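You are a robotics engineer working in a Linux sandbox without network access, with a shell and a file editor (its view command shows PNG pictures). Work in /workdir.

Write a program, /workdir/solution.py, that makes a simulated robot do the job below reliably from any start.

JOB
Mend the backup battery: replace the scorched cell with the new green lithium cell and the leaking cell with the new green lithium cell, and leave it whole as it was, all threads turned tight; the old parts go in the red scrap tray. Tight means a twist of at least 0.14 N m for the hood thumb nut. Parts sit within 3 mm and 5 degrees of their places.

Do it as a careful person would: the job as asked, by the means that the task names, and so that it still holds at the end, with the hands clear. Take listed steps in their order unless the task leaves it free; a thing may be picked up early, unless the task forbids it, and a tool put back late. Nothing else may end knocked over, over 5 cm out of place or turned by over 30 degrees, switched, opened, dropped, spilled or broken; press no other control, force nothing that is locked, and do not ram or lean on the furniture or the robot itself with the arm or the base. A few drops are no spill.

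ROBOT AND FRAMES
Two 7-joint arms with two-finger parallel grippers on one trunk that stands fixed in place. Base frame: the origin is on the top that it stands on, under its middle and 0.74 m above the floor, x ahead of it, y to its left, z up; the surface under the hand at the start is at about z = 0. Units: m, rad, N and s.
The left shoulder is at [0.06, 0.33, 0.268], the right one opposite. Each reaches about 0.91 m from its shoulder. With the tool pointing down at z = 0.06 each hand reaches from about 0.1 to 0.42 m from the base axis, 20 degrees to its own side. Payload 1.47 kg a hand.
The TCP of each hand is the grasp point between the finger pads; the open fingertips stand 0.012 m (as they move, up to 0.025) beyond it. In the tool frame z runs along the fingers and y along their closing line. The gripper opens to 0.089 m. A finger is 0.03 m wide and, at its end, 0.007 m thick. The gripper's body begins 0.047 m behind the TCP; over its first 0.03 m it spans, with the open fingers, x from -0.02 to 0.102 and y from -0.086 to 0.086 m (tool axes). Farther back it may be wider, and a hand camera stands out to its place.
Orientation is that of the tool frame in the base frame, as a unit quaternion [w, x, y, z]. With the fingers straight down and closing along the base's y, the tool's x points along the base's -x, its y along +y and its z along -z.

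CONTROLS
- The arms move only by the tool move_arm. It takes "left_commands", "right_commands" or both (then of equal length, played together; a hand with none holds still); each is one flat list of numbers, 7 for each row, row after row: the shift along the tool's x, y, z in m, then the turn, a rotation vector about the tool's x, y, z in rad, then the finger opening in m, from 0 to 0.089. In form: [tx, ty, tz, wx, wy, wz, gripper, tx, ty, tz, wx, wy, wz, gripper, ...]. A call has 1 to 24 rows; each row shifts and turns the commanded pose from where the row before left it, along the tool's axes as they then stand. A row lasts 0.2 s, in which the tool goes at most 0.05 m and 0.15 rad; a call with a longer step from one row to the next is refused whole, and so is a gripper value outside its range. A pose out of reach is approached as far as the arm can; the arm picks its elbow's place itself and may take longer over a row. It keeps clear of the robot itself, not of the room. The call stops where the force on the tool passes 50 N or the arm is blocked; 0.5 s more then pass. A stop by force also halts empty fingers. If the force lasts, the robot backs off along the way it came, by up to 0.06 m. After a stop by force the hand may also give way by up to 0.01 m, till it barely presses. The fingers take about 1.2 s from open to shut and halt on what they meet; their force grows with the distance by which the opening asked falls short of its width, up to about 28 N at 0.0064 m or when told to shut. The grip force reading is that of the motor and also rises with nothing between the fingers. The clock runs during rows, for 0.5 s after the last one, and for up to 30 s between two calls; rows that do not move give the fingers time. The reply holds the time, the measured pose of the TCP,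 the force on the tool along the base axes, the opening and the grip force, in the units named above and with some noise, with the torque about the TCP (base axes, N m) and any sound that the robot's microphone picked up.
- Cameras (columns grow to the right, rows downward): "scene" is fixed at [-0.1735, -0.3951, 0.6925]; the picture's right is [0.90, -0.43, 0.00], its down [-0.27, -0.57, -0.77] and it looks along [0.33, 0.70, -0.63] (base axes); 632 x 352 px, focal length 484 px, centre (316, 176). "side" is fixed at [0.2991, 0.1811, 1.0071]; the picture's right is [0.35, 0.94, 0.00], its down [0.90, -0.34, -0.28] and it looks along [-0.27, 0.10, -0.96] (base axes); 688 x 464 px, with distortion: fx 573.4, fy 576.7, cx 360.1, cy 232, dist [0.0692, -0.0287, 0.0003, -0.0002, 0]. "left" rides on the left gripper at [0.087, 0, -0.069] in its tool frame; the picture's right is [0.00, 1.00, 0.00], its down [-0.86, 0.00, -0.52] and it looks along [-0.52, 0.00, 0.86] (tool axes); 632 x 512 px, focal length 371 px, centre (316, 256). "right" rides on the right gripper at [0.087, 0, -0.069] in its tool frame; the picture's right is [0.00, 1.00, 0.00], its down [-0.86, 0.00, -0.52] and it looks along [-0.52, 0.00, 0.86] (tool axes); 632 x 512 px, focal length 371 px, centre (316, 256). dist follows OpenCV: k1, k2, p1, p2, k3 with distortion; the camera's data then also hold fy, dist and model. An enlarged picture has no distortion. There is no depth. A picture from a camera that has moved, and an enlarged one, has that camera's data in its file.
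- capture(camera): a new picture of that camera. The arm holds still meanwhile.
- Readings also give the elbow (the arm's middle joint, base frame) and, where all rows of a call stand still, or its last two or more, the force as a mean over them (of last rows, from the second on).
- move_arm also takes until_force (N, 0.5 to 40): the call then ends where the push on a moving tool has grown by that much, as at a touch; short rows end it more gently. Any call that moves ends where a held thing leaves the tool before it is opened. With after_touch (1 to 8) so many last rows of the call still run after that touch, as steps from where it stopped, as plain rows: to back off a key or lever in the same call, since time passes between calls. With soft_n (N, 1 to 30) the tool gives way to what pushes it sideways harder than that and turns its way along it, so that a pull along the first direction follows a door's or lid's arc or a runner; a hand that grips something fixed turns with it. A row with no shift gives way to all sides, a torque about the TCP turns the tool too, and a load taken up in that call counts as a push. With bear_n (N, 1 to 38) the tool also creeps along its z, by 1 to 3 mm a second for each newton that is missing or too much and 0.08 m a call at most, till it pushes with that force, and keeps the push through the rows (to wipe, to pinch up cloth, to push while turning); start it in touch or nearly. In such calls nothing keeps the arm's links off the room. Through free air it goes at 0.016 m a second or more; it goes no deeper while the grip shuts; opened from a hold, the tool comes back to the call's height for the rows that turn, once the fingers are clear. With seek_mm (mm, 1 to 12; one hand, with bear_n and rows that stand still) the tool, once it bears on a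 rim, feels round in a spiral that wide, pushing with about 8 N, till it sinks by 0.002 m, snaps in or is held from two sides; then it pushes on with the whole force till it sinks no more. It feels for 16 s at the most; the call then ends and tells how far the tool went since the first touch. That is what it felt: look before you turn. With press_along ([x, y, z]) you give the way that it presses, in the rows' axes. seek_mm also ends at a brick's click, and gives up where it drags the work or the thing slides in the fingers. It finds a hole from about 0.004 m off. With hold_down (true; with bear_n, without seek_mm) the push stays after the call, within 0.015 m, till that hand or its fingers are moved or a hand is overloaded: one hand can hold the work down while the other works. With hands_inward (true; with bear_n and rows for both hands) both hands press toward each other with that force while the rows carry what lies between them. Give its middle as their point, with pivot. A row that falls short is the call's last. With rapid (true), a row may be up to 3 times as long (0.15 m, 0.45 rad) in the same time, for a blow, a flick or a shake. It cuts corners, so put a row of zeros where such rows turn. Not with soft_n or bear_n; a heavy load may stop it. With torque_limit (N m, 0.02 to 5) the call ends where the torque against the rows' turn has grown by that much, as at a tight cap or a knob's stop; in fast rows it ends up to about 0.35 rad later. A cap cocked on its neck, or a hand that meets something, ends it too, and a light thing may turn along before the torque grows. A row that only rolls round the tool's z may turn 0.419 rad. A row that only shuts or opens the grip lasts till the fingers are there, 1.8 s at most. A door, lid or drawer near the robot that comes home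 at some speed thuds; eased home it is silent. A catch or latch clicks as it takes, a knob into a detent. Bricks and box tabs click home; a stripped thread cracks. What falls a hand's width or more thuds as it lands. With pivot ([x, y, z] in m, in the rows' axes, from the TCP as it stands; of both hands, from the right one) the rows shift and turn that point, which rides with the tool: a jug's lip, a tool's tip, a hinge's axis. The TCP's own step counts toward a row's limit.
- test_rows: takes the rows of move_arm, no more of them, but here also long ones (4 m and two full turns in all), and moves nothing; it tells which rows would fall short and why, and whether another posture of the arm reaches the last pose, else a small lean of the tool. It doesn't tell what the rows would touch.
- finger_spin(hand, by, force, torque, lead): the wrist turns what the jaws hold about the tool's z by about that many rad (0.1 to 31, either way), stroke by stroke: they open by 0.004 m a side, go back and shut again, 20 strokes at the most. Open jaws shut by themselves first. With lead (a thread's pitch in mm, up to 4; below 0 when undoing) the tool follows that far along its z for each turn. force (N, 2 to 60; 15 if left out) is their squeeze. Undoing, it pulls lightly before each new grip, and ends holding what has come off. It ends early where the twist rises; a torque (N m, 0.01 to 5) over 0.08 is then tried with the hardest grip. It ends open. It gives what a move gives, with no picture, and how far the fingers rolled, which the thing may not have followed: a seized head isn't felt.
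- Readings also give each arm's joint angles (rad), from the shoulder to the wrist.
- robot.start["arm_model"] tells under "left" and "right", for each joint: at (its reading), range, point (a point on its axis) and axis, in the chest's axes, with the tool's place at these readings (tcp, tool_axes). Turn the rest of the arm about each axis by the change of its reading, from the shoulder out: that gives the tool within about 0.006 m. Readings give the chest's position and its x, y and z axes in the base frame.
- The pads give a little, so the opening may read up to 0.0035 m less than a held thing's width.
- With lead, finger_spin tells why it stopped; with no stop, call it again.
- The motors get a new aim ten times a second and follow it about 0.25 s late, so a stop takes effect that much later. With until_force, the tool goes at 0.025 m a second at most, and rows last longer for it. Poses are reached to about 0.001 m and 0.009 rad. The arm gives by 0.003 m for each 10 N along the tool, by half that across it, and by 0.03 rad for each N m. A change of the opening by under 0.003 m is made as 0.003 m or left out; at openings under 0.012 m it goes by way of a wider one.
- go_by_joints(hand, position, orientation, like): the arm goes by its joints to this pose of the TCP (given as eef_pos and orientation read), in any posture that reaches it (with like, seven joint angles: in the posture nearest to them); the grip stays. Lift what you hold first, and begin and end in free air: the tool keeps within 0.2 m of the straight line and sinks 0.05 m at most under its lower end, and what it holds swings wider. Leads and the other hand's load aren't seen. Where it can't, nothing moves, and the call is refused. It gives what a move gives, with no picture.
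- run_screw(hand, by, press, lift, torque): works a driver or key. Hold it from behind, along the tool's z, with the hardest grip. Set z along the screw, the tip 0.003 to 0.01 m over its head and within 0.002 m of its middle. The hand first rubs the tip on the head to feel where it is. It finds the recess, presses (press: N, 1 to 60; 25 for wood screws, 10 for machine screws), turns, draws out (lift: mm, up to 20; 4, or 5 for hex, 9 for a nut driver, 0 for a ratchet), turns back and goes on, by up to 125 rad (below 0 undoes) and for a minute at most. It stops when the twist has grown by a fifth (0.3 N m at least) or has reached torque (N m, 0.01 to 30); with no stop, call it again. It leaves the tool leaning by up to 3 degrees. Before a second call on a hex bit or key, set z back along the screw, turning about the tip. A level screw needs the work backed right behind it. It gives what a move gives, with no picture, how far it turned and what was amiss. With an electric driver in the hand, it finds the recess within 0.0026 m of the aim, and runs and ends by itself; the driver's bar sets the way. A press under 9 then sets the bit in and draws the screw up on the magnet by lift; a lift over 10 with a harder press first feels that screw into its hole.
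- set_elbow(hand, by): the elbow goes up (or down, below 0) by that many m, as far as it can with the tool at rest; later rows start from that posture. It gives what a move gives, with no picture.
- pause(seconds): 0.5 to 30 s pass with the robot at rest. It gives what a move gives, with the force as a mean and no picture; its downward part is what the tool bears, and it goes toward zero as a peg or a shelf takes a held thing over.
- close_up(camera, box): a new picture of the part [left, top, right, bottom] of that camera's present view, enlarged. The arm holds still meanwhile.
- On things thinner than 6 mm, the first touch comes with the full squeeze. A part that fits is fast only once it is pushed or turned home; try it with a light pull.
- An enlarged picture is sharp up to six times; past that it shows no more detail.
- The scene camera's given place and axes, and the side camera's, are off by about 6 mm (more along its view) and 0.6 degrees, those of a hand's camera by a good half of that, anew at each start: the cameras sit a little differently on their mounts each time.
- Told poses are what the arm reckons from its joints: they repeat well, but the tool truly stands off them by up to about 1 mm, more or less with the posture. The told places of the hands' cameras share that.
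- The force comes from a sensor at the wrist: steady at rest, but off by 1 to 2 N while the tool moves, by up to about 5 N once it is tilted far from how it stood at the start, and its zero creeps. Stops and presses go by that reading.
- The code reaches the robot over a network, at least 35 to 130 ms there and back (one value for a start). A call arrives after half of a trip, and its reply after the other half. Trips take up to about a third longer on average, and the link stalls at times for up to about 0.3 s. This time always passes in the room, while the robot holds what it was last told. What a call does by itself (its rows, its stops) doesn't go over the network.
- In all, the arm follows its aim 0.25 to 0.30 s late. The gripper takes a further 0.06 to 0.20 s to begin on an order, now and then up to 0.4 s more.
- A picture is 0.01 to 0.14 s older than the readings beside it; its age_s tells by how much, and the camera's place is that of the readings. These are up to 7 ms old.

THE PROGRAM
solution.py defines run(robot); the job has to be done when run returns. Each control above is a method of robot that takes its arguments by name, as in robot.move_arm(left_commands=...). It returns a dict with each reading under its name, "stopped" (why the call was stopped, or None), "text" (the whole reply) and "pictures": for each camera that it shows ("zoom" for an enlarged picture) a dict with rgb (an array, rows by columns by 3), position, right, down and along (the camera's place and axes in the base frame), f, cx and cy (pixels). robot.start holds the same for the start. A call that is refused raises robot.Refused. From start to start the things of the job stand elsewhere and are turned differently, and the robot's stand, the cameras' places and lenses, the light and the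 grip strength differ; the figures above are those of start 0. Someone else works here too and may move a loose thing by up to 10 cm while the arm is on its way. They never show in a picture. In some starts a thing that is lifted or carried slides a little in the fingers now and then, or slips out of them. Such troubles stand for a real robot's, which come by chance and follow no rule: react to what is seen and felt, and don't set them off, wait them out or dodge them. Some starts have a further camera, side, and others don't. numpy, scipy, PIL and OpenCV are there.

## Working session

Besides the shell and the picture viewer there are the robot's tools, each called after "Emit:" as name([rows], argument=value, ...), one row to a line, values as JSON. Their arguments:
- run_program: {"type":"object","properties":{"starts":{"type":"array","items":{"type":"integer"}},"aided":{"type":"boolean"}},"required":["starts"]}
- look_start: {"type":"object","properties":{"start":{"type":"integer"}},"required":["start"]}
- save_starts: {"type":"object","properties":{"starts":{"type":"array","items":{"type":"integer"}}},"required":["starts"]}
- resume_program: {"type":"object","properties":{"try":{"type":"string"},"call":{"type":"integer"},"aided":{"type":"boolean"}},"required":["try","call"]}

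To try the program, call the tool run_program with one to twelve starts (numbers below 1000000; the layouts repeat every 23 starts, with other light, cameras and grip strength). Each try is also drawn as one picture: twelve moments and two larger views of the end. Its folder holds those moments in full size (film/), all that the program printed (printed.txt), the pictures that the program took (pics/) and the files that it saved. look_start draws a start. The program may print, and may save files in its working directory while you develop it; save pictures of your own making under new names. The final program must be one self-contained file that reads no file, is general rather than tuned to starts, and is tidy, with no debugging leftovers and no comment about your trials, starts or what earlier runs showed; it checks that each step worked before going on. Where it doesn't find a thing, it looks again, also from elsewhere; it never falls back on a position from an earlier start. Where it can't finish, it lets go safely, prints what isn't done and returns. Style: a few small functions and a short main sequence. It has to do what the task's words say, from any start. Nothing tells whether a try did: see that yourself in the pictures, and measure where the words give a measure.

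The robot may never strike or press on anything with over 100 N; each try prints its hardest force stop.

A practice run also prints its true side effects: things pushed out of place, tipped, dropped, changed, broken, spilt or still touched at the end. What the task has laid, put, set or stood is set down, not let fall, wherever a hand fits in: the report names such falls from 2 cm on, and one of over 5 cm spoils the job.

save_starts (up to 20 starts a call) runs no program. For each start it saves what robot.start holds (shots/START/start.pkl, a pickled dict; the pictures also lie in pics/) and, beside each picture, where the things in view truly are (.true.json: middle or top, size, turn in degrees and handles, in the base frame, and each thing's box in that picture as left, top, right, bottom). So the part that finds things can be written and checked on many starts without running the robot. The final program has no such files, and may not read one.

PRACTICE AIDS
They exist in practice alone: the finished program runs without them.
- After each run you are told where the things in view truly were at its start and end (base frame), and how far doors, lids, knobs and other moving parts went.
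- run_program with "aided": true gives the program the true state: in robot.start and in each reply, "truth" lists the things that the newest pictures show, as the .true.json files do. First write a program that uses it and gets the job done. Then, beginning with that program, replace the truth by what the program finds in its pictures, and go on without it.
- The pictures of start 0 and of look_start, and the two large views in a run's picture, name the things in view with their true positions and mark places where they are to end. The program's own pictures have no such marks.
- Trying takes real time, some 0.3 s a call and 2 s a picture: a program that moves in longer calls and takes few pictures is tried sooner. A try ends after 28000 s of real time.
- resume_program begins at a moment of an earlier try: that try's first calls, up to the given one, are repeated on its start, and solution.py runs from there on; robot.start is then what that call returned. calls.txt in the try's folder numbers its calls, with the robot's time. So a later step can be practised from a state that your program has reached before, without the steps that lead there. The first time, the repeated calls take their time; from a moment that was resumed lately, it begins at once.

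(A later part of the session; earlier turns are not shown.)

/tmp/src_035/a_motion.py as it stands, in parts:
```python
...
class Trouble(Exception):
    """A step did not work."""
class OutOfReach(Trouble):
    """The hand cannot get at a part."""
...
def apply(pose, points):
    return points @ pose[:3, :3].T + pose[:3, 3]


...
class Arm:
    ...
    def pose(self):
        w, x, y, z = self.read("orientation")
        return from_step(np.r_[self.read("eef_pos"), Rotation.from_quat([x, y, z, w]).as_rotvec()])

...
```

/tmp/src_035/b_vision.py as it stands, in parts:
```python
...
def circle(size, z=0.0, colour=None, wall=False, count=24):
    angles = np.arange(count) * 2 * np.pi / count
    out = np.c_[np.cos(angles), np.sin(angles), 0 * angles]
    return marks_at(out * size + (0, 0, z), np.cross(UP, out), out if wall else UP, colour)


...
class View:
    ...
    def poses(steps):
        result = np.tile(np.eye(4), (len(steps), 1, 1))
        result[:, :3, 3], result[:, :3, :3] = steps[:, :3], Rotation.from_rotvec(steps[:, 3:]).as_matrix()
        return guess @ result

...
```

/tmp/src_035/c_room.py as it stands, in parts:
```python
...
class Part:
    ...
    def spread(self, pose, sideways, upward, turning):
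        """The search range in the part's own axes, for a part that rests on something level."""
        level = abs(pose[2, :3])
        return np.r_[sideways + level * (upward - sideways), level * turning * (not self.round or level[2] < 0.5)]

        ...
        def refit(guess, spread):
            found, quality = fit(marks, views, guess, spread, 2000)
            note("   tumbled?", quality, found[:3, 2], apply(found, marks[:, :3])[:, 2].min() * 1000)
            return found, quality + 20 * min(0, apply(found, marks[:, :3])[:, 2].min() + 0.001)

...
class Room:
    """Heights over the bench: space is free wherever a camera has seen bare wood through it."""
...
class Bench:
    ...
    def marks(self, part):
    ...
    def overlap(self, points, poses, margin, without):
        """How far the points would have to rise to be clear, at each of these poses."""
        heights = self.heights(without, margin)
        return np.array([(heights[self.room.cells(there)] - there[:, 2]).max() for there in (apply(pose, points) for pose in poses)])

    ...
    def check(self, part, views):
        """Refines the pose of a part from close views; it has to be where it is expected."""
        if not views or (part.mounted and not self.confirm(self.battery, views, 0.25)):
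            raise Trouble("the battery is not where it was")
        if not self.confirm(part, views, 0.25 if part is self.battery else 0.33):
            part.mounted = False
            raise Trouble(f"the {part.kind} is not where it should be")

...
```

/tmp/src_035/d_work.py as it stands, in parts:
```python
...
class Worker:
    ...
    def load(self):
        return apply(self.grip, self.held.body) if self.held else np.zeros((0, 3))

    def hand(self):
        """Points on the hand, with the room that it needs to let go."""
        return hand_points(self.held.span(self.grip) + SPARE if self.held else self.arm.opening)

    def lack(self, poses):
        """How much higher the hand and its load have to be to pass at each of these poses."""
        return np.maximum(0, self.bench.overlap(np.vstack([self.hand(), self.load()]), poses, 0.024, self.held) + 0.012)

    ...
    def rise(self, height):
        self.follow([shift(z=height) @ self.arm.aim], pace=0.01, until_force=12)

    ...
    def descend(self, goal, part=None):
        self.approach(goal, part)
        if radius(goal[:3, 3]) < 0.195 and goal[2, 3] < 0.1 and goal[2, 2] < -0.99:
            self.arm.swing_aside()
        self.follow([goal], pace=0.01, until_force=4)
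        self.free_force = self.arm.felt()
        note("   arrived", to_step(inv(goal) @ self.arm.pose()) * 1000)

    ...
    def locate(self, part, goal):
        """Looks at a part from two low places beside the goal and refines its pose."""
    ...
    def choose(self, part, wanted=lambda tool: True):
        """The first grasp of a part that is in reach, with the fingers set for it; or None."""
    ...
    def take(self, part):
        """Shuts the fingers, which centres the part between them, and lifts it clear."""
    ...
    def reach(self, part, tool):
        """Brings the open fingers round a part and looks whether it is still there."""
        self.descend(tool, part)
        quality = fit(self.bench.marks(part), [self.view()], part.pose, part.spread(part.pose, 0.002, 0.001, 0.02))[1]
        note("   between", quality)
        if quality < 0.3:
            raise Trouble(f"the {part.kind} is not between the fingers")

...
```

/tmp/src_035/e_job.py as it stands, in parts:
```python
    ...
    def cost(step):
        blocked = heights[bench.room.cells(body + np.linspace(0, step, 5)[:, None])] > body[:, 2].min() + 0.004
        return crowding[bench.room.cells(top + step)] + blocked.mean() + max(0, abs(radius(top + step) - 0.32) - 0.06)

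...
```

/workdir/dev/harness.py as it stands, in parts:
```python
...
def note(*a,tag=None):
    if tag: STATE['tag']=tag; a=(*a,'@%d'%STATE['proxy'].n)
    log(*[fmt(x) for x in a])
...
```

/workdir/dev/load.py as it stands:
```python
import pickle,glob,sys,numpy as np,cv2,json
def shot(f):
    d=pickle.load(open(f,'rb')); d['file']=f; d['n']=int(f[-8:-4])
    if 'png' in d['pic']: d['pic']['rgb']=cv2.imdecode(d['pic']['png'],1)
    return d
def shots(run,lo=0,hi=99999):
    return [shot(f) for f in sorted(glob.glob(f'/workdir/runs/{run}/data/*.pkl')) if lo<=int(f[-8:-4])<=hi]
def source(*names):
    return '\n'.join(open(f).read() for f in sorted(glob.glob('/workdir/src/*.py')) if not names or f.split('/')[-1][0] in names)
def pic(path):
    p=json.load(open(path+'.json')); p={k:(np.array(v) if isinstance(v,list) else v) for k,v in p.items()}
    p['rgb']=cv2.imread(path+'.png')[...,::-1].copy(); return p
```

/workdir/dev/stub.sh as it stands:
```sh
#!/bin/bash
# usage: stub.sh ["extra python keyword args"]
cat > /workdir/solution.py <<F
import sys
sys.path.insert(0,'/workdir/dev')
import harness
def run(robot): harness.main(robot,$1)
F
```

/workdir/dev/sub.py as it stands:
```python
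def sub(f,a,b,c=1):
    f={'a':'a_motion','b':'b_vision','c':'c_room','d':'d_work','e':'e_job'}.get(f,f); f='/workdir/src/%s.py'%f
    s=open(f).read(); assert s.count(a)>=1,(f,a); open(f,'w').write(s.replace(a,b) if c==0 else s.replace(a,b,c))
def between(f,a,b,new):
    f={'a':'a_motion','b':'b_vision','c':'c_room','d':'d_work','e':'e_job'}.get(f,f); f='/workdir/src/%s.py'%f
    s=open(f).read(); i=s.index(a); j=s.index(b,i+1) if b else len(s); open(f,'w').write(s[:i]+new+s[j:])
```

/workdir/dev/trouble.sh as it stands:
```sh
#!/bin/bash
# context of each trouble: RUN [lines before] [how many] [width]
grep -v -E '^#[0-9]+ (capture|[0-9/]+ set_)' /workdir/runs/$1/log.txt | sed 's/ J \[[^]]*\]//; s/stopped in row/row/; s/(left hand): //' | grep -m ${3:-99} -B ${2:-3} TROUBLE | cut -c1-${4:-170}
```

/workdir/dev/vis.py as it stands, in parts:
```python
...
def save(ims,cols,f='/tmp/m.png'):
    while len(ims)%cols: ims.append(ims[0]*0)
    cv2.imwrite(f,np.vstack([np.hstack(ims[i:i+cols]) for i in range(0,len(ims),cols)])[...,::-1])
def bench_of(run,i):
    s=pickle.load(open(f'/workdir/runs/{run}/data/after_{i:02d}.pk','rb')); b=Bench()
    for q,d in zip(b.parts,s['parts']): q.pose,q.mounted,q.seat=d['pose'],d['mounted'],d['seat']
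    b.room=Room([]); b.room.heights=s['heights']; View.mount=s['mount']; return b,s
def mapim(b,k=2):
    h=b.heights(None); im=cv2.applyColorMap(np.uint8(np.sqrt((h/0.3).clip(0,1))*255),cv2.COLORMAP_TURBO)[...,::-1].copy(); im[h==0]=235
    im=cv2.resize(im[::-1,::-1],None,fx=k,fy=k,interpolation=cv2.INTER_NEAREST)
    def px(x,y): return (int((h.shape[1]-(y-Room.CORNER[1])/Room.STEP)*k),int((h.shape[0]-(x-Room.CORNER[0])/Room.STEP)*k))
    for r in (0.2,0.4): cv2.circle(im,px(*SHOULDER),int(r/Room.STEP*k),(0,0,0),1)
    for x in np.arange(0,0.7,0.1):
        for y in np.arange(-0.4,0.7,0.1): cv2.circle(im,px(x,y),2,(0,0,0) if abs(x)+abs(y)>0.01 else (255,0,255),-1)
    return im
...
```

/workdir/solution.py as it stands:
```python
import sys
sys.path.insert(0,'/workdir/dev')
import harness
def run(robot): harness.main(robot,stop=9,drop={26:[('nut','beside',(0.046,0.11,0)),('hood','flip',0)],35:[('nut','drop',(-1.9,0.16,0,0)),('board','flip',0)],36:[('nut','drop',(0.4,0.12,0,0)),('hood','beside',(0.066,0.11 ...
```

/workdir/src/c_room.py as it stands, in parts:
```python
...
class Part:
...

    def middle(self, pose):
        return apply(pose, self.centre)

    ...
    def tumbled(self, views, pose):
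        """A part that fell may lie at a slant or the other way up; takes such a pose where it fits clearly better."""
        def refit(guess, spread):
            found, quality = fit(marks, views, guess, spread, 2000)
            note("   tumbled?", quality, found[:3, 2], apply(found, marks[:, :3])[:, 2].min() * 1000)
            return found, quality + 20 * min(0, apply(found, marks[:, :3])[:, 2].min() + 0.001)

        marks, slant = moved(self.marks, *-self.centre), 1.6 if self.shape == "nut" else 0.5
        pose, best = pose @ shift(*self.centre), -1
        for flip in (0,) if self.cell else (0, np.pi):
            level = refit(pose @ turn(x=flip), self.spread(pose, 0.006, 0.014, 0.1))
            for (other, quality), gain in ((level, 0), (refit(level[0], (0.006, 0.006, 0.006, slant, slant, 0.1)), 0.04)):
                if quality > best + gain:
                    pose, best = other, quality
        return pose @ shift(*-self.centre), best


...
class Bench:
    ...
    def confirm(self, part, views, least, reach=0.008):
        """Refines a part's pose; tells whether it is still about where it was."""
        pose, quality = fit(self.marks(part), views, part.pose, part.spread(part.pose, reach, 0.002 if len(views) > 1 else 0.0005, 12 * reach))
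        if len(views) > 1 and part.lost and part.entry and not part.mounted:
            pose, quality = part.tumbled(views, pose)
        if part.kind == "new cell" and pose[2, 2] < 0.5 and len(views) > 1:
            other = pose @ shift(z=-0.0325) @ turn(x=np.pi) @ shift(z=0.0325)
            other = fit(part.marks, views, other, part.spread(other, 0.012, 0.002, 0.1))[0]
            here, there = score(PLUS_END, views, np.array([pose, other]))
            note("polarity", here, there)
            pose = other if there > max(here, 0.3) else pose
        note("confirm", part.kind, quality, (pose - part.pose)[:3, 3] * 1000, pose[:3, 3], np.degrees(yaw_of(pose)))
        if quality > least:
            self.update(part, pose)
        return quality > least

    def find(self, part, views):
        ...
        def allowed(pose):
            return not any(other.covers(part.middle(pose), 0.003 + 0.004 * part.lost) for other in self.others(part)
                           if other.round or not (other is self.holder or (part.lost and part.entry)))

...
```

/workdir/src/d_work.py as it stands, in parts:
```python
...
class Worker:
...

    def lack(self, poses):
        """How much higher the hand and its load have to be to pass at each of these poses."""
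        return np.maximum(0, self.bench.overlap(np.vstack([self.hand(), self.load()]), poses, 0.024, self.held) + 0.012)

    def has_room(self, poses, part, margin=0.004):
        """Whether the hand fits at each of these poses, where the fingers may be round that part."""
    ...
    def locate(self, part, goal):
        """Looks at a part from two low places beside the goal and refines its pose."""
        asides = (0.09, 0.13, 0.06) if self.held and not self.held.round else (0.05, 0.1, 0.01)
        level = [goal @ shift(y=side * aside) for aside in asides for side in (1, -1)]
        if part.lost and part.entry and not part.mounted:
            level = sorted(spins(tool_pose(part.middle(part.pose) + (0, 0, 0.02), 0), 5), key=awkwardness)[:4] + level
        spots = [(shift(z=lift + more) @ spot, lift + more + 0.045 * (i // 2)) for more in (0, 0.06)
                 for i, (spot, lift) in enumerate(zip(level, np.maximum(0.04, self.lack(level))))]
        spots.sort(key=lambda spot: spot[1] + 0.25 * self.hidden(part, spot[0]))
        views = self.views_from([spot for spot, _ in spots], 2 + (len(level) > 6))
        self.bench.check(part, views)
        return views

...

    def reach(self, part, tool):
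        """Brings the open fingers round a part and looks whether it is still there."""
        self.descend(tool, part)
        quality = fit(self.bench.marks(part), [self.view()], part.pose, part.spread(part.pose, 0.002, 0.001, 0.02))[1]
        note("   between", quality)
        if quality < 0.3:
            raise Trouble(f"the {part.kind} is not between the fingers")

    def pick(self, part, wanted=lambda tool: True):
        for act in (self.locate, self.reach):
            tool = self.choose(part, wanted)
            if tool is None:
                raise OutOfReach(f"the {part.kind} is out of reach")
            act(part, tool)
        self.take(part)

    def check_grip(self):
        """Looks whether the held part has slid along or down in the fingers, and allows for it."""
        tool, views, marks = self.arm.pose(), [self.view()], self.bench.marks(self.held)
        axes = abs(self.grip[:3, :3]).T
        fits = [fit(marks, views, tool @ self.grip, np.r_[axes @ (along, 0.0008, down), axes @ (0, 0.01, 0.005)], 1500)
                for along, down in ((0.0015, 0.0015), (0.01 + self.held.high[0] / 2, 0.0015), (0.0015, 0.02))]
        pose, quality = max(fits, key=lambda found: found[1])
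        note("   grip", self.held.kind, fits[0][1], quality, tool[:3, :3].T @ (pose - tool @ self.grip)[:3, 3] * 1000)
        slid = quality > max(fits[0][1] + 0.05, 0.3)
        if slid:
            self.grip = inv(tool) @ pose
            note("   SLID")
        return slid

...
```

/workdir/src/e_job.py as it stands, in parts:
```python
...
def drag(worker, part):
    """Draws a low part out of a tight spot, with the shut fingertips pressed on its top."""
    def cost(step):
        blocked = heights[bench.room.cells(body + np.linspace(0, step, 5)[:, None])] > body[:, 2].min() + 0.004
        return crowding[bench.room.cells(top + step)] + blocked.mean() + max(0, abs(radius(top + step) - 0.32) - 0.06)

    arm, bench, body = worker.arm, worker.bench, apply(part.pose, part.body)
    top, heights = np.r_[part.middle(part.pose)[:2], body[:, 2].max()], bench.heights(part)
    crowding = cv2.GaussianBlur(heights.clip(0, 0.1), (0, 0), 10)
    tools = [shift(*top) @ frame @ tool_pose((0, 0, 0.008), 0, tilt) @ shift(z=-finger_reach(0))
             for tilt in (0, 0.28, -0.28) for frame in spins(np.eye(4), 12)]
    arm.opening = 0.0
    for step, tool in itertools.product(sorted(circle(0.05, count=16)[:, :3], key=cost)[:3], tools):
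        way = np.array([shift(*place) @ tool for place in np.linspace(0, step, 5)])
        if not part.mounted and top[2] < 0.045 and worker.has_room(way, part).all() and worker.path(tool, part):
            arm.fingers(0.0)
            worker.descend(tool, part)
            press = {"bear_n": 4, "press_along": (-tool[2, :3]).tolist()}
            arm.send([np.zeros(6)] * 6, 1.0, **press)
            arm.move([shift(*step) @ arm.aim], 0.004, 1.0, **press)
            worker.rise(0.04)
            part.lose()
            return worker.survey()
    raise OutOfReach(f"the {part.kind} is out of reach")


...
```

```bash
cd /workdir && PYTHONPATH=dev python3 - <<'E'
from sub import *
# 1 polarity
sub('c','''            for (other, quality), gain in ((level, 0), (refit(level[0], (0.006, 0.006, 0.006, slant, slant, 0.1)), 0.04)):
                if quality > best + gain:''','''            for (other, quality), gain in ((level, 0), (refit(level[0], (0.006, 0.006, 0.006, slant, slant, 0.1)), 0.04)):
                if quality > best + gain + 0.008 * flip:''')
between('d','    def reach(self, part, tool):','    def check_grip','''    def reach(self, part, tool):
        """Brings the open fingers round a part and looks whether it is still there."""
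        self.descend(tool, part)
        view, sight = self.view(), np.linspace(apply(tool, EYE), part.pose[:3, 3], 30)
        quality = fit(self.bench.marks(part), [view], part.pose, part.spread(part.pose, 0.002, 0.001, 0.02))[1]
        note("   between", quality)
        if quality < 0.3 and (part.mounted or self.bench.overlap(sight, [np.eye(4)], 0.004, part)[0] <= 0):
            raise Trouble(f"the {part.kind} is not between the fingers")
        return view

    def pick(self, part, wanted=lambda tool: True):
        def grasp():
            tool = self.choose(part, wanted)
            if tool is None:
                raise OutOfReach(f"the {part.kind} is out of reach")
            return tool

        views = self.locate(part, grasp())
        views.append(self.reach(part, grasp()))
        if part.fallen() and part.kind == "nut":
            axis = part.pose[:3, 2]
            self.bench.check(part, views)
            if axis @ part.pose[:3, 2] < 0:
                self.rise(0.04)
                self.reach(part, grasp())
        self.take(part)

''')
sub('c','''    def middle(self, pose):''','''    def fallen(self):
        return self.lost and self.entry > 0 and not self.mounted

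    def middle(self, pose):''')
sub('c','if len(views) > 1 and part.lost and part.entry and not part.mounted:','if len(views) > 1 and part.fallen():')
sub('d','if part.lost and part.entry and not part.mounted:','if part.fallen():')
sub('c','(part.lost and part.entry)))','part.fallen()))')
# 3 drag
sub('e','''    for step, tool in itertools.product(sorted(circle(0.05, count=16)[:, :3], key=cost)[:3], tools):''','''    steps = sorted(np.vstack([circle(length, count=16)[:, :3] for length in (0.05, 0.025)]), key=cost)
    for step, tool in itertools.product([step for step in steps if cost(step) < cost(steps[0]) + 0.1], tools):''')
# 4 path
sub('d','''    def lack(self, poses):
        """How much higher the hand and its load have to be to pass at each of these poses."""
        return np.maximum(0, self.bench.overlap(np.vstack([self.hand(), self.load()]), poses, 0.024, self.held) + 0.012)
''','''    def lack(self, poses):
        """How much higher the hand and its load have to be to pass at each of these poses; tall things are passed closely."""
        wide, close = (self.bench.overlap(np.vstack([self.hand(), self.load()]), poses, margin, self.held) for margin in (0.024, 0.008))
        return np.maximum(0, np.where(wide < 0.4, wide, close) + 0.012)
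''')
E
grep -n "fallen" src/*.py
```

```text
src/c_room.py:65:    def fallen(self):
src/c_room.py:227:        if len(views) > 1 and part.fallen():
src/c_room.py:244:                           if other.round or not (other is self.holder or part.fallen()))
src/d_work.py:133:        if part.fallen():
src/d_work.py:220:        if part.fallen() and part.kind == "nut":
```

```bash
cd /workdir && PYTHONPATH=dev python3 - <<'E'
from sub import *
sub('d','np.where(wide < 0.4, wide, close)','np.where(wide < Room.TALL, wide, close)')
E
cd dev && python3 - <<'E'
from vis import *
ims=[]
for r in ('034_start47','034_start26','034_start35','034_start36'):
    b,s=bench_of(r,0); ims.append(mapim(b))
save(ims,2)
E
ls /workdir/runs/034_start47 /workdir/runs/034_start47/film | head -30
```

```text
/workdir/runs/034_start47:
calls.txt
data
film
film.png
log.txt
pics
printed.txt
solution.py
source.py

/workdir/runs/034_start47/film:
00_0s.png
01_26s.png
02_75s.png
03_94s.png
04_155s.png
05_194s.png
06_242s.png
07_301s.png
08_374s.png
09_438s.png
10_542s.png
11_663s.png
```

View /tmp/m.png

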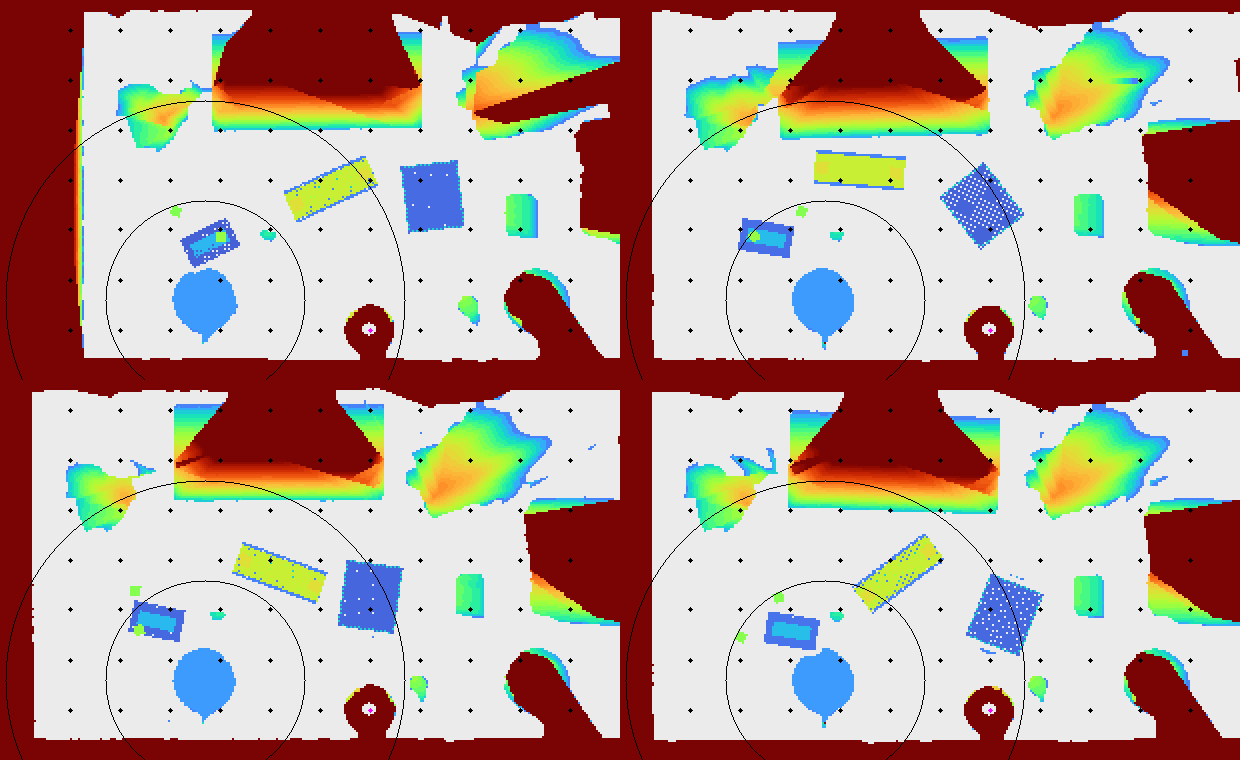

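```bash
cd /workdir && dev/stub.sh && cat solution.py
```

```text
import sys
sys.path.insert(0,'/workdir/dev')
import harness
def run(robot): harness.main(robot,)
```

Emit:
run_program(starts=[100,101,102,103,104,105,106,107,108,109,110,111], aided=true)

```text
start 100: the simulator could not run this start; take another

start 101: the program did not end by itself; ended at 42 s after 38 calls; force stops 0; side effects: none; picture: runs/035_start101/film.png
truly, at the start (base frame, m): backup battery base middle [0.083, 0.149, 0.054], turned -106.0 degrees; green lithium cell middle [0.235, 0.35, 0.033], turned 143.0 degrees; green lithium cell middle [0.189, 0.41, 0.039], turned -130.0 degrees; red contact board middle [0.083, 0.149, 0.083], turned -106.0 degrees; grey battery hood middle [0.083, 0.149, 0.082], turned -106.0 degrees; hood thumb nut middle [0.103, 0.221, 0.1], turned -106.0 degrees; hood thumb nut middle [0.063, 0.078, 0.1], turned -106.0 degrees; red scrap tray top [0.268, -0.038, 0.004], turned 68.0 degrees; battery leaflet middle [0.5, 0.107, 0.133], turned -94.0 degrees; blue cloth middle [0.43, 0.475, 0.022], its own corners [[0.35, 0.515, 0.009], [0.375, 0.485, 0.001], [0.477, 0.376, 0.001], [0.423, 0.557, 0.006]], 21% lying open; red scrap tray middle [0.268, -0.038, 0.014], turned -112.0 degrees; teal t-shirt middle [0.479, -0.233, 0.035], its own corners (two of the hem, then the upper outer ends) [[0.56, -0.237, 0.002], [0.484, -0.256, 0.001], [0.463, -0.134, 0.001], [0.54, -0.306, 0.003]], the middle of its top edge [0.387, -0.18, 0.002], 17% lying open; new cell holder middle [0.167, 0.4, 0.01], turned -81.0 degrees; six pole terminal middle [0.188, 0.252, 0.011], turned -92.0 degrees
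truly, at the end (base frame, m): backup battery base middle [0.083, 0.149, 0.054], turned -106.0 degrees; green lithium cell middle [0.095, 0.193, 0.043], turned -106.0 degrees; green lithium cell middle [0.235, 0.35, 0.033], turned 143.0 degrees; green lithium cell middle [0.079, 0.135, 0.043], turned -106.0 degrees; green lithium cell middle [0.189, 0.41, 0.039], turned -130.0 degrees; red contact board middle [0.083, 0.149, 0.083], turned -106.0 degrees; grey battery hood middle [0.083, 0.149, 0.082], turned -106.0 degrees; hood thumb nut middle [0.103, 0.221, 0.1], turned -106.0 degrees; hood thumb nut middle [0.063, 0.078, 0.1], turned -106.0 degrees; scorched cell middle [0.087, 0.164, 0.043], turned -106.0 degrees; leaking cell middle [0.071, 0.106, 0.043], turned -106.0 degrees; red scrap tray top [0.268, -0.038, 0.004], turned 68.0 degrees; folded teal t-shirt middle [0.293, -0.461, 0.031], turned -89.0 degrees; red scrap tray middle [0.268, -0.038, 0.014], turned -112.0 degrees; folded teal t-shirt middle [0.301, -0.456, 0.01], turned -91.0 degrees; relay box middle [0.228, -0.248, 0.013], turned -90.0 degrees

start 102: the program did not end by itself; ended at 42 s after 35 calls; force stops 0; side effects: none; picture: runs/035_start102/film.png
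truly, at the start (base frame, m): backup battery base middle [0.278, 0.198, 0.054], turned -88.0 degrees; green lithium cell middle [0.276, 0.243, 0.043], turned -88.0 degrees; green lithium cell middle [0.233, 0.413, 0.033], turned 15.0 degrees; green lithium cell middle [0.279, 0.183, 0.043], turned -88.0 degrees; green lithium cell middle [0.184, 0.368, 0.033], turned 21.0 degrees; red contact board middle [0.278, 0.198, 0.083], turned -88.0 degrees; grey battery hood middle [0.278, 0.198, 0.082], turned -88.0 degrees; hood thumb nut middle [0.275, 0.272, 0.1], turned -88.0 degrees; hood thumb nut middle [0.281, 0.124, 0.1], turned -88.0 degrees; scorched cell middle [0.277, 0.213, 0.043], turned -88.0 degrees; leaking cell middle [0.28, 0.153, 0.043], turned -88.0 degrees; red scrap tray top [0.197, 0.024, 0.004], turned 101.0 degrees; battery leaflet middle [0.491, 0.161, 0.133], turned -98.0 degrees; blue cloth middle [0.431, 0.525, 0.022], its own corners [[0.35, 0.564, 0.009], [0.375, 0.534, 0.001], [0.477, 0.426, 0.001], [0.423, 0.607, 0.006]], 21% lying open; teal t-shirt middle [0.479, -0.183, 0.035], its own corners (two of the hem, then the upper outer ends) [[0.56, -0.188, 0.002], [0.484, -0.206, 0.001], [0.463, -0.085, 0.001], [0.54, -0.256, 0.003]], the middle of its top edge [0.387, -0.131, 0.002], 17% lying open; red scrap tray middle [0.197, 0.024, 0.014], turned -79.0 degrees
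truly, at the end (base frame, m): backup battery base middle [0.278, 0.198, 0.054], turned -88.0 degrees; green lithium cell middle [0.276, 0.243, 0.043], turned -88.0 degrees; green lithium cell middle [0.233, 0.413, 0.033], turned 15.0 degrees; green lithium cell middle [0.279, 0.183, 0.043], turned -88.0 degrees; green lithium cell middle [0.184, 0.368, 0.033], turned 21.0 degrees; red contact board middle [0.278, 0.198, 0.083], turned -88.0 degrees; grey battery hood middle [0.278, 0.198, 0.082], turned -88.0 degrees; hood thumb nut middle [0.275, 0.272, 0.1], turned -88.0 degrees; hood thumb nut middle [0.281, 0.124, 0.1], turned -88.0 degrees; scorched cell middle [0.277, 0.213, 0.043], turned -88.0 degrees; leaking cell middle [0.28, 0.153, 0.043], turned -88.0 degrees; red scrap tray top [0.197, 0.024, 0.004], turned 101.0 degrees; folded teal t-shirt middle [0.293, -0.411, 0.031], turned -89.0 degrees; relay box middle [0.228, -0.198, 0.013], turned -90.0 degrees; folded teal t-shirt middle [0.301, -0.406, 0.01], turned -91.0 degrees; red scrap tray middle [0.197, 0.024, 0.014], turned -79.0 degrees

start 103: the program ran to its end; ended at 1608 s after 968 calls; force stops 0; side effects: none; picture: runs/035_start103/film.png
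truly, at the start (base frame, m): backup battery base middle [0.191, 0.165, 0.054], turned -95.0 degrees; green lithium cell middle [0.181, 0.496, 0.033], turned -46.0 degrees; green lithium cell middle [0.206, 0.443, 0.039], turned -56.0 degrees; grey battery hood middle [0.191, 0.165, 0.082], turned -95.0 degrees; hood thumb nut middle [0.198, 0.239, 0.1], turned -95.0 degrees; hood thumb nut middle [0.184, 0.092, 0.1], turned -95.0 degrees; red scrap tray top [0.196, -0.011, 0.004], turned 77.0 degrees; battery leaflet middle [0.472, 0.161, 0.133], turned -104.0 degrees; red scrap tray middle [0.196, -0.011, 0.014], turned -103.0 degrees; orange key switch middle [0.191, 0.969, 0.017], turned -90.0 degrees; teal t-shirt middle [0.479, -0.183, 0.035], its own corners (two of the hem, then the upper outer ends) [[0.56, -0.187, 0.002], [0.484, -0.206, 0.001], [0.463, -0.084, 0.001], [0.54, -0.256, 0.003]], the middle of its top edge [0.387, -0.13, 0.002], 17% lying open; white key switch middle [0.149, 0.969, 0.017], turned -90.0 degrees; green keycap middle [0.233, 0.969, 0.011], turned -90.0 degrees; yellow keycap middle [0.275, 0.969, 0.011], turned -90.0 degrees; black knob middle [0.317, 0.96, 0.015], turned -90.0 degrees; blue cloth middle [0.43, 0.525, 0.022], its own corners [[0.35, 0.565, 0.009], [0.375, 0.535, 0.001], [0.477, 0.426, 0.001], [0.423, 0.607, 0.006]], 21% lying open
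truly, at the end (base frame, m): backup battery base middle [0.19, 0.165, 0.054], turned -95.0 degrees; green lithium cell middle [0.186, 0.12, 0.043], turned 169.0 degrees; green lithium cell middle [0.191, 0.18, 0.043], turned 165.0 degrees; grey battery hood middle [0.19, 0.164, 0.082], turned -94.0 degrees; hood thumb nut middle [0.196, 0.239, 0.1], turned 41.0 degrees; hood thumb nut middle [0.184, 0.091, 0.1], turned 55.0 degrees; scorched cell middle [0.201, 0.007, 0.037], turned -90.0 degrees; leaking cell middle [0.218, -0.017, 0.037], turned -60.0 degrees; red scrap tray top [0.196, -0.011, 0.004], turned 77.0 degrees; folded teal t-shirt middle [0.293, -0.411, 0.031], turned -89.0 degrees; folded teal t-shirt middle [0.301, -0.406, 0.01], turned -91.0 degrees; six pole terminal middle [0.188, 0.302, 0.011], turned -92.0 degrees; red scrap tray middle [0.196, -0.011, 0.014], turned -103.0 degrees; battery leaflet middle [0.472, 0.161, 0.133], turned -104.0 degrees; new cell holder middle [0.21, 0.395, 0.01], turned -72.0 degrees; relay box middle [0.228, -0.198, 0.013], turned -90.0 degrees
The battery is mended.

start 104: the simulator could not run this start; take another

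start 105: the simulator could not run this start; take another

start 106: the program ran to its end; ended at 1344 s after 1110 calls; force stops 0; side effects: none; picture: runs/035_start106/film.png
truly, at the start (base frame, m): backup battery base middle [0.222, 0.178, 0.054], turned -64.0 degrees; green lithium cell middle [0.202, 0.219, 0.043], turned -64.0 degrees; green lithium cell middle [0.153, 0.416, 0.039], turned 163.0 degrees; green lithium cell middle [0.229, 0.165, 0.043], turned -64.0 degrees; green lithium cell middle [0.238, 0.422, 0.033], turned -40.0 degrees; red contact board middle [0.222, 0.178, 0.083], turned -64.0 degrees; grey battery hood middle [0.222, 0.178, 0.082], turned -64.0 degrees; hood thumb nut middle [0.189, 0.245, 0.1], turned -64.0 degrees; hood thumb nut middle [0.255, 0.112, 0.1], turned -64.0 degrees; scorched cell middle [0.215, 0.192, 0.043], turned -64.0 degrees; leaking cell middle [0.242, 0.138, 0.043], turned -64.0 degrees; red scrap tray top [0.21, -0.031, 0.004], turned 68.0 degrees; battery leaflet middle [0.467, 0.191, 0.133], turned -90.0 degrees; red scrap tray middle [0.21, -0.031, 0.014], turned -112.0 degrees; orange key switch middle [0.191, 0.969, 0.017], turned -90.0 degrees; white key switch middle [0.149, 0.969, 0.017], turned -90.0 degrees
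truly, at the end (base frame, m): backup battery base middle [0.222, 0.179, 0.054], turned -63.0 degrees; green lithium cell middle [0.202, 0.219, 0.043], turned -63.0 degrees; green lithium cell middle [0.242, 0.138, 0.043], turned 53.0 degrees; green lithium cell middle [0.228, 0.165, 0.043], turned -63.0 degrees; green lithium cell middle [0.215, 0.192, 0.043], turned -136.0 degrees; red contact board middle [0.222, 0.178, 0.083], turned -64.0 degrees; grey battery hood middle [0.222, 0.178, 0.082], turned -64.0 degrees; hood thumb nut middle [0.189, 0.245, 0.1], turned 170.0 degrees; hood thumb nut middle [0.255, 0.112, 0.1], turned 83.0 degrees; scorched cell middle [0.187, -0.023, 0.037], turned -90.0 degrees; leaking cell middle [0.201, -0.049, 0.037], turned -60.0 degrees; red scrap tray top [0.21, -0.031, 0.004], turned 68.0 degrees; folded teal t-shirt middle [0.293, -0.411, 0.031], turned -89.0 degrees; battery leaflet middle [0.467, 0.191, 0.133], turned -90.0 degrees; folded teal t-shirt middle [0.301, -0.406, 0.01], turned -91.0 degrees; six pole terminal middle [0.188, 0.302, 0.011], turned -92.0 degrees
The battery is mended.

start 107: the simulator could not run this start; take another

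start 108: the simulator could not run this start; take another

start 109: the program did not end by itself; ended at 40 s after 35 calls; force stops 0; side effects: none; picture: runs/035_start109/film.png
truly, at the start (base frame, m): backup battery base middle [0.288, 0.159, 0.054], turned -91.0 degrees; green lithium cell middle [0.289, 0.204, 0.043], turned -91.0 degrees; green lithium cell middle [0.192, 0.228, 0.009], turned 118.0 degrees; green lithium cell middle [0.288, 0.144, 0.043], turned -91.0 degrees; green lithium cell middle [0.241, 0.288, 0.009], turned 16.0 degrees; red contact board middle [0.288, 0.159, 0.083], turned -91.0 degrees; grey battery hood middle [0.288, 0.159, 0.082], turned -91.0 degrees; hood thumb nut middle [0.289, 0.233, 0.1], turned -91.0 degrees; hood thumb nut middle [0.287, 0.085, 0.1], turned -91.0 degrees; scorched cell middle [0.288, 0.174, 0.043], turned -91.0 degrees; leaking cell middle [0.287, 0.114, 0.043], turned -91.0 degrees; red scrap tray top [0.135, -0.041, 0.004], turned -176.0 degrees; battery leaflet middle [0.438, 0.059, 0.133], turned -90.0 degrees; blue cloth middle [0.43, 0.425, 0.022], its own corners [[0.35, 0.465, 0.009], [0.375, 0.435, 0.001], [0.477, 0.326, 0.001], [0.423, 0.507, 0.006]], 21% lying open; teal t-shirt middle [0.479, -0.283, 0.035], its own corners (two of the hem, then the upper outer ends) [[0.56, -0.287, 0.002], [0.484, -0.306, 0.001], [0.463, -0.184, 0.001], [0.54, -0.356, 0.003]], the middle of its top edge [0.387, -0.23, 0.002], 17% lying open; new cell holder middle [0.209, 0.365, 0.01], turned -74.0 degrees
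truly, at the end (base frame, m): backup battery base middle [0.288, 0.159, 0.054], turned -91.0 degrees; green lithium cell middle [0.289, 0.204, 0.043], turned -91.0 degrees; green lithium cell middle [0.192, 0.228, 0.009], turned 118.0 degrees; green lithium cell middle [0.288, 0.144, 0.043], turned -91.0 degrees; green lithium cell middle [0.241, 0.288, 0.009], turned 16.0 degrees; red contact board middle [0.288, 0.159, 0.083], turned -91.0 degrees; grey battery hood middle [0.288, 0.159, 0.082], turned -91.0 degrees; hood thumb nut middle [0.289, 0.233, 0.1], turned -91.0 degrees; hood thumb nut middle [0.287, 0.085, 0.1], turned -91.0 degrees; scorched cell middle [0.288, 0.174, 0.043], turned -91.0 degrees; leaking cell middle [0.287, 0.114, 0.043], turned -91.0 degrees; red scrap tray top [0.135, -0.041, 0.004], turned -176.0 degrees; folded teal t-shirt middle [0.293, -0.511, 0.031], turned -89.0 degrees; battery leaflet middle [0.438, 0.059, 0.133], turned -90.0 degrees; folded teal t-shirt middle [0.302, -0.506, 0.01], turned -91.0 degrees; red scrap tray middle [0.135, -0.041, 0.014], turned 4.0 degrees

start 110: the simulator could not run this start; take another

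start 111: the program ran to its end; ended at 2304 s after 1426 calls; force stops 0; side effects: none; picture: runs/035_start111/film.png
truly, at the start (base frame, m): backup battery base middle [0.253, 0.174, 0.054], turned -130.0 degrees; green lithium cell middle [0.282, 0.208, 0.043], turned -130.0 degrees; green lithium cell middle [0.154, 0.515, 0.009], turned 9.0 degrees; green lithium cell middle [0.243, 0.163, 0.043], turned -130.0 degrees; green lithium cell middle [0.206, 0.369, 0.033], turned -16.0 degrees; red contact board middle [0.253, 0.174, 0.083], turned -130.0 degrees; grey battery hood middle [0.253, 0.174, 0.082], turned -130.0 degrees; hood thumb nut middle [0.301, 0.231, 0.1], turned -130.0 degrees; hood thumb nut middle [0.205, 0.118, 0.1], turned -130.0 degrees; scorched cell middle [0.263, 0.186, 0.043], turned -130.0 degrees; leaking cell middle [0.224, 0.14, 0.043], turned -130.0 degrees; red scrap tray top [0.166, -0.03, 0.004], turned 102.0 degrees; blue cloth middle [0.431, 0.525, 0.022], its own corners [[0.35, 0.564, 0.009], [0.375, 0.534, 0.001], [0.477, 0.426, 0.001], [0.423, 0.607, 0.006]], 21% lying open; battery leaflet middle [0.471, 0.156, 0.133], turned -90.0 degrees; teal t-shirt middle [0.479, -0.183, 0.035], its own corners (two of the hem, then the upper outer ends) [[0.56, -0.188, 0.002], [0.484, -0.206, 0.001], [0.463, -0.085, 0.001], [0.54, -0.256, 0.003]], the middle of its top edge [0.387, -0.131, 0.002], 17% lying open; new cell holder middle [0.188, 0.432, 0.01], turned -90.0 degrees
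truly, at the end (base frame, m): backup battery base middle [0.254, 0.176, 0.054], turned -131.0 degrees; green lithium cell middle [0.283, 0.21, 0.043], turned -131.0 degrees; green lithium cell middle [0.224, 0.141, 0.043], turned -146.0 degrees; green lithium cell middle [0.244, 0.164, 0.043], turned -131.0 degrees; green lithium cell middle [0.264, 0.187, 0.043], turned 30.0 degrees; red contact board middle [0.254, 0.176, 0.083], turned -131.0 degrees; grey battery hood middle [0.254, 0.176, 0.082], turned -130.0 degrees; hood thumb nut middle [0.302, 0.232, 0.1], turned -175.0 degrees; hood thumb nut middle [0.205, 0.12, 0.1], turned 1.0 degrees; scorched cell middle [0.162, -0.01, 0.037], turned 90.0 degrees; leaking cell middle [0.17, -0.049, 0.037], turned -90.0 degrees; folded teal t-shirt middle [0.293, -0.411, 0.031], turned -89.0 degrees; six pole terminal middle [0.188, 0.302, 0.011], turned -92.0 degrees; battery leaflet middle [0.471, 0.156, 0.133], turned -90.0 degrees; folded teal t-shirt middle [0.301, -0.406, 0.01], turned -91.0 degrees; new cell holder middle [0.188, 0.432, 0.01], turned -90.0 degrees
mount board: the board is not between the fingers
mount board: the fingers missed the board
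mount nut: the nut has left the fingers
mount nut: the nut has left the fingers
The battery is mended.
```

```bash
cd /workdir; ls runs | grep 035; for s in 101 102 109; do tail -3 runs/035_start$s/log.txt | cut -c1-200; cat runs/035_start$s/printed.txt | tail -5; done; cat /sys/fs/cgroup/memory.events /sys/fs/cgroup/memory.max /sys/fs/cgroup/memory.peak 2>/dev/null; dmesg 2>/dev/null | tail -20; free -m; df -h /workdir /tmp | cat; ps aux --sort=-rss | head -8 | cut -c1-160
```

```text
035_start100
035_start101
035_start102
035_start103
035_start104
035_start105
035_start106
035_start108
035_start109
035_start110
035_start111
#36 41/22 move l 12  p [0.2744, -0.1146, 0.3401] F [0.6, 0.1, 0.1] Tz -0.01 w 0.0888 J [0.5, 0.1, 0.7, 1.7, -0.0, 1.4, -0.4] 
#37 42/23 set_ l 0 {'by': 0.3} p [0.2747, -0.1142, 0.3402] F [0.6, 0.2, 0.0] Tz -0.01 w 0.0888 J [0.5, 0.1, 0.7, 1.7, -0.0, 1.4, -0.4] 
#38 capture
#32 capture
#34 42/22 move l 12  p [0.2737, -0.1145, 0.3397] F [0.0, 0.1, -0.1] Tz 0.0 w 0.0888 J [0.7, 0.1, 0.4, 1.7, -0.0, 1.4, -0.4] 
#35 capture
#32 capture
#34 40/20 move l 12  p [0.2741, -0.1142, 0.3394] F [-0.1, -0.1, 0.1] Tz -0.01 w 0.0887 J [0.7, 0.1, 0.5, 1.7, -0.0, 1.4, -0.4] 
#35 capture
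               total        used        free      shared  buff/cache   available
Mem:            3984         370        3182          13         670        3613
Swap:              0           0           0
Filesystem      Size  Used Avail Use% Mounted on
/dev/vda        252G  8.6G   73G  11% /
/dev/vda        252G  8.6G   73G  11% /
USER       PID %CPU %MEM    VSZ   RSS TTY      STAT START   TIME COMMAND
root         1  0.9  0.3  66604 14172 ?        S<Ll 12:11   4:12 /process_api --firecracker-init --addr 0.0.0.0:2024 --max-ws-buffer-size 32768 --block-local-co
agent    12646 50.0  0.1   7112  4232 ?        R    19:45   0:00 ps aux --sort=-rss
agent    12648  0.0  0.0   7696  3372 ?        S    19:45   0:00 cut -c1-160
agent      446  0.0  0.0   6100  3364 ?        Ss   12:11   0:00 bash /dev/fd/3
agent    12622  0.0  0.0   6100  3356 ?        S    19:44   0:00 bash /dev/fd/3
agent    12647  0.0  0.0   7696  3348 ?        S    19:45   0:00 head -8
```

```bash
cd /workdir && cat dev/fake.py; for s in 100 104 105 108 110; do echo $s $(ls runs/035_start$s) $(tail -1 runs/035_start$s/log.txt | cut -c1-60); done; dev/trouble.sh 035_start111 5 99 150
```

```text
from ik import *
class FakeArm:
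    def __init__(s): s.q=np.array([-0.56,-0.8,0,2.3,0,1.6,-0.56]); s.aim=fk(s.q)[0]; s.opening=0.034; s.tests=0
    def fingers(s,o): s.opening=o
    def unfold(s): print('     unfold'); s.q=np.array([-0.56,-0.8,0,2.3,0,1.6,-0.56]); s.aim=fk(s.q)[0]
    def read(s,n): return s.opening
    def reaches(s,poses): s.tests+=1; return track(s.q,poses)[1]
    def go(s,poses): s.q,ok=track(s.q,poses); s.aim=poses[-1]; return ok
def fake(b):
    w=Worker.__new__(Worker); w.arm=FakeArm(); w.bench=b; w.held=w.grip=None; return w
def desc(T): return 'p(%.3f %.3f %.3f) r%.2f tilt %.0f w%.2f'%(*T[:3,3],radius(T[:3,3]),np.degrees(np.arcsin(-T[2,0])),radius(wrist(T)))
def raise_cell(w,c):
    for k in range(3):
        if c.pose[2,2]>0.9 and w.choose(c,lambda t:t[2,2]<-0.999) is not None: return True
        tool=w.choose(c)
        if tool is None: print('     no grasp'); return False
        w.arm.go(w.path(tool,c)); print('     grasp',desc(tool),w.arm.q.round(1)); w.held=c; w.grip=inv(tool)@c.pose; w.arm.go([shift(z=0.012)@tool])
        w.check_grip=lambda:0; w.approach=lambda g:0
        def put(goal):
            t=goal@inv(w.grip); w.arm.go(w.path(t)); print('     put  ',desc(t),'up' if goal[2,2]>0.9 else 'lying',w.arm.q.round(1)); c.pose=goal; w.held=None; w.arm.go([shift(z=0.04)@t])
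        w.put=put; t0=time.process_time()
        try: w.park()
        except Trouble as e: print('    ',e); w.held=None; return False
        finally: print('      %.1fs'%(time.process_time()-t0),w.arm.tests)
import time
100 data log.txt pics printed.txt solution.py source.py confirm battery 0.556 [-0.1216 0.0504 -0.0695] [0.2857 0.419
104 data log.txt pics printed.txt solution.py source.py confirm battery 0.564 [-0.18 -1.16 1.60] [0.2722 0.1791 0.00
105 data log.txt pics printed.txt solution.py source.py #56 capture
108 data log.txt pics printed.txt solution.py source.py #57 capture
110 data log.txt pics printed.txt solution.py source.py #45 capture
#746 1136/1879 move l 3  p [0.3037, 0.0145, 0.0705] F [-0.4, -1.3, -1.5] Tz 0.01 w 0.0376 
#747 1139/1880 move l 4 {'until_force': 4} p [0.3047, 0.0151, 0.032] F [-0.3, -1.5, -1.4] Tz 0.01 w 0.0376 
#748 1140/1881 move l 2  p [0.3046, 0.015, 0.032] F [-0.3, -1.4, -1.4] Tz 0.01 w 0.0376 
   arrived [-0.12 0.01 -0.31 0.89 5.59 -3.36]
   between 0.207
TROUBLE the board is not between the fingers 
--
#803 1240/1961 move l 5 {'until_force': 4} p [0.2939, 0.0006, 0.0293] F [0.0, -0.8, -1.7] Tz 0.01 w 0.038 
#804 1242/1962 move l 2  p [0.2949, 0.0009, 0.0295] F [0.3, -1.1, -1.5] Tz 0.0 w 0.038 
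   arrived [0.29 -0.53 -0.02 -0.44 -2.79 0.47]
   between 0.368
#806 1247/1968 move l 1  p [0.2964, -0.0006, 0.0321] F [0.8, -1.0, 3.4] Tz 0.03 w 0.008 
TROUBLE the fingers missed the board 
--
   arrived [0.05 -0.55 -0.12 -1.66 -1.11 -0.16]
   between 0.785
#1091 1696/2369 move l 1  p [0.307, 0.3164, 0.0282] F [1.3, -0.8, -0.9] Tz 0.02 w 0.0204 
#1092 1698/2370 move l 2 {'until_force': 12} p [0.3069, 0.3164, 0.0398] F [1.3, -0.8, -1.2] Tz 0.02 w 0.0172 
#1095 1700/2372 move l 16  p [0.3076, 0.3165, 0.0492] F [0.8, -0.7, -1.1] Tz 0.02 w 0.0 STOP row 1 the held thing left the tool; the comman
TROUBLE the nut has left the fingers 
--
   tumbled? 0.543 [0.04 -0.07 -1.00] -0.944
confirm nut 0.692 [0.0314 0.0599 -0.1323] [0.3066 0.3160 0.0129] 32.037
#1157 1828/2467 move l 1  p [0.3063, 0.3155, 0.0274] F [1.2, -0.9, -1.2] Tz 0.02 w 0.0204 
#1158 1829/2468 move l 2 {'until_force': 12} p [0.307, 0.3162, 0.0388] F [1.0, -1.0, -1.9] Tz 0.02 w 0.0204 
#1161 1832/2470 move l 17  p [0.3081, 0.3084, 0.1762] F [1.0, -0.9, -1.5] Tz 0.02 w 0.0 STOP row 7 the held thing left the tool; the comman heard: thu
TROUBLE the nut has left the fingers 
```

```bash
cd /workdir && sed -n '/mount board 0/,/mount hood 0/p' runs/035_start111/log.txt | grep -v -E '^#[0-9]+ ([0-9/]+ (move|set_))' | grep -v "tumbled" | cut -c1-210 | grep -v "^#.*capture" | head -80; grep -n "take off board" runs/035_start111/log.txt
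```

```text
===== mount board 0 @730
confirm board 0.421 [-3.63 -2.30 1.69] [0.3046 0.0149 0.0042] -108.012
   arrived [-0.12 0.01 -0.31 0.89 5.59 -3.36]
   between 0.207
TROUBLE the board is not between the fingers 
===== mount board 1 @749
in seat? hood 0.146 [-0.55 8.34 3.82]
in seat? board 0.091 [-5.42 -3.26 5.99]
in seat? nut 0.083 [-8.46 -0.69 3.02]
in seat? nut 0.138 [-1.19 7.87 3.13]
confirm battery 0.591 [-0.1044 -0.1627 0.2226] [0.2524 0.1750 -0.0003] 49.518
confirm tray 0.706 [0.21 -0.55 0.74] [0.1657 -0.0293 0.0267] 101.409
confirm holder 0.706 [-0.51 -0.22 -1.38] [0.1879 0.4317 0.0187] 89.663
confirm hood 0.800 [-0.0575 -0.0588 0.5726] [0.0919 0.1241 0.0235] -85.611
confirm board 0.339 [-7.45 -5.99 -2.00] [0.2971 0.0089 0.0022] -107.560
confirm nut 0.694 [-0.5723 0.2246 0.0085] [0.2714 0.0640 0.0135] 124.307
confirm nut 0.641 [-0.3780 -0.3572 -0.3024] [0.3073 0.3158 0.0132] 67.403
confirm old cell 0.462 [-0.1563 0.3507 -0.0333] [0.1697 -0.0483 0.0694] 90.000
confirm old cell 0.557 [0.21 -0.28 0.75] [0.1617 -0.0097 0.0690] -90.000
confirm board 0.406 [-2.64 -7.56 -0.21] [0.2945 0.0013 0.0020] -107.792
   arrived [0.29 -0.53 -0.02 -0.44 -2.79 0.47]
   between 0.368
TROUBLE the fingers missed the board 
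===== mount board 2 @806
in seat? hood 0.137 [-4.26 -0.97 6.00]
in seat? board 0.089 [-7.62 -1.38 5.99]
in seat? nut 0.090 [-7.91 -0.02 6.00]
in seat? nut 0.133 [-0.40 8.23 3.12]
confirm battery 0.600 [0.0387 0.0034 0.1456] [0.2524 0.1750 -0.0002] 49.557
confirm tray 0.699 [-0.0706 -0.2245 -0.0533] [0.1657 -0.0296 0.0266] 101.537
confirm holder 0.703 [0.2354 -0.0811 0.6267] [0.1882 0.4316 0.0193] 89.921
confirm hood 0.801 [0.0903 0.0248 -0.0415] [0.0920 0.1242 0.0235] -85.568
confirm board 0.178 [5.17 -10.06 0.20] [0.2997 -0.0087 0.0022] -102.292
confirm nut 0.701 [0.1509 -0.0472 -0.0703] [0.2716 0.0640 0.0134] 124.307
confirm nut 0.638 [-0.0008 -0.0033 0.3361] [0.3073 0.3158 0.0135] 67.403
confirm old cell 0.449 [0.2450 -0.0080 0.0886] [0.1699 -0.0483 0.0695] 90.000
confirm old cell 0.560 [-0.0881 -0.1971 -0.1217] [0.1616 -0.0099 0.0689] -90.000
find board 0.674 (305 -38 2 up1.0: 0.52) (298 -18 1 up1.0: 0.41) (306 -42 1 up1.0: 0.67) (142 -2 12 up1.0: 0.31) (145 -69 3 up1.0: 0.30) (143 -2 3 up1.0: 0.30) (185 2 3 up1.0: 0.26) (314 -67 1 up1.0: 0.38) (142
confirm board 0.673 [0.0000 0.0000 0.0000] [0.3064 -0.0422 0.0010] -71.976
confirm board 0.676 [0.0584 -0.0263 0.0977] [0.3064 -0.0422 0.0011] -71.923
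   arrived [0.01 0.34 -0.34 1.62 -1.17 -2.69]
   between 0.717
confirm battery 0.588 [0.1731 0.1910 0.0906] [0.2526 0.1752 -0.0001] 49.631
   grip board 0.669 0.669 [0.3931 0.4029 -0.3740]
   arrived [0.37 0.46 -0.47 0.06 -2.46 -2.92]
   lower True 30.969
   lower True 0.169
confirm battery 0.496 [-0.0771 0.0006 -0.3951] [0.2525 0.1752 -0.0005] 49.692
confirm board 0.478 [-0.4159 -0.4284 -0.0951] [0.2521 0.1747 0.0760] 49.626
===== mount hood 0 @890
421:===== take off board 0 @517
```

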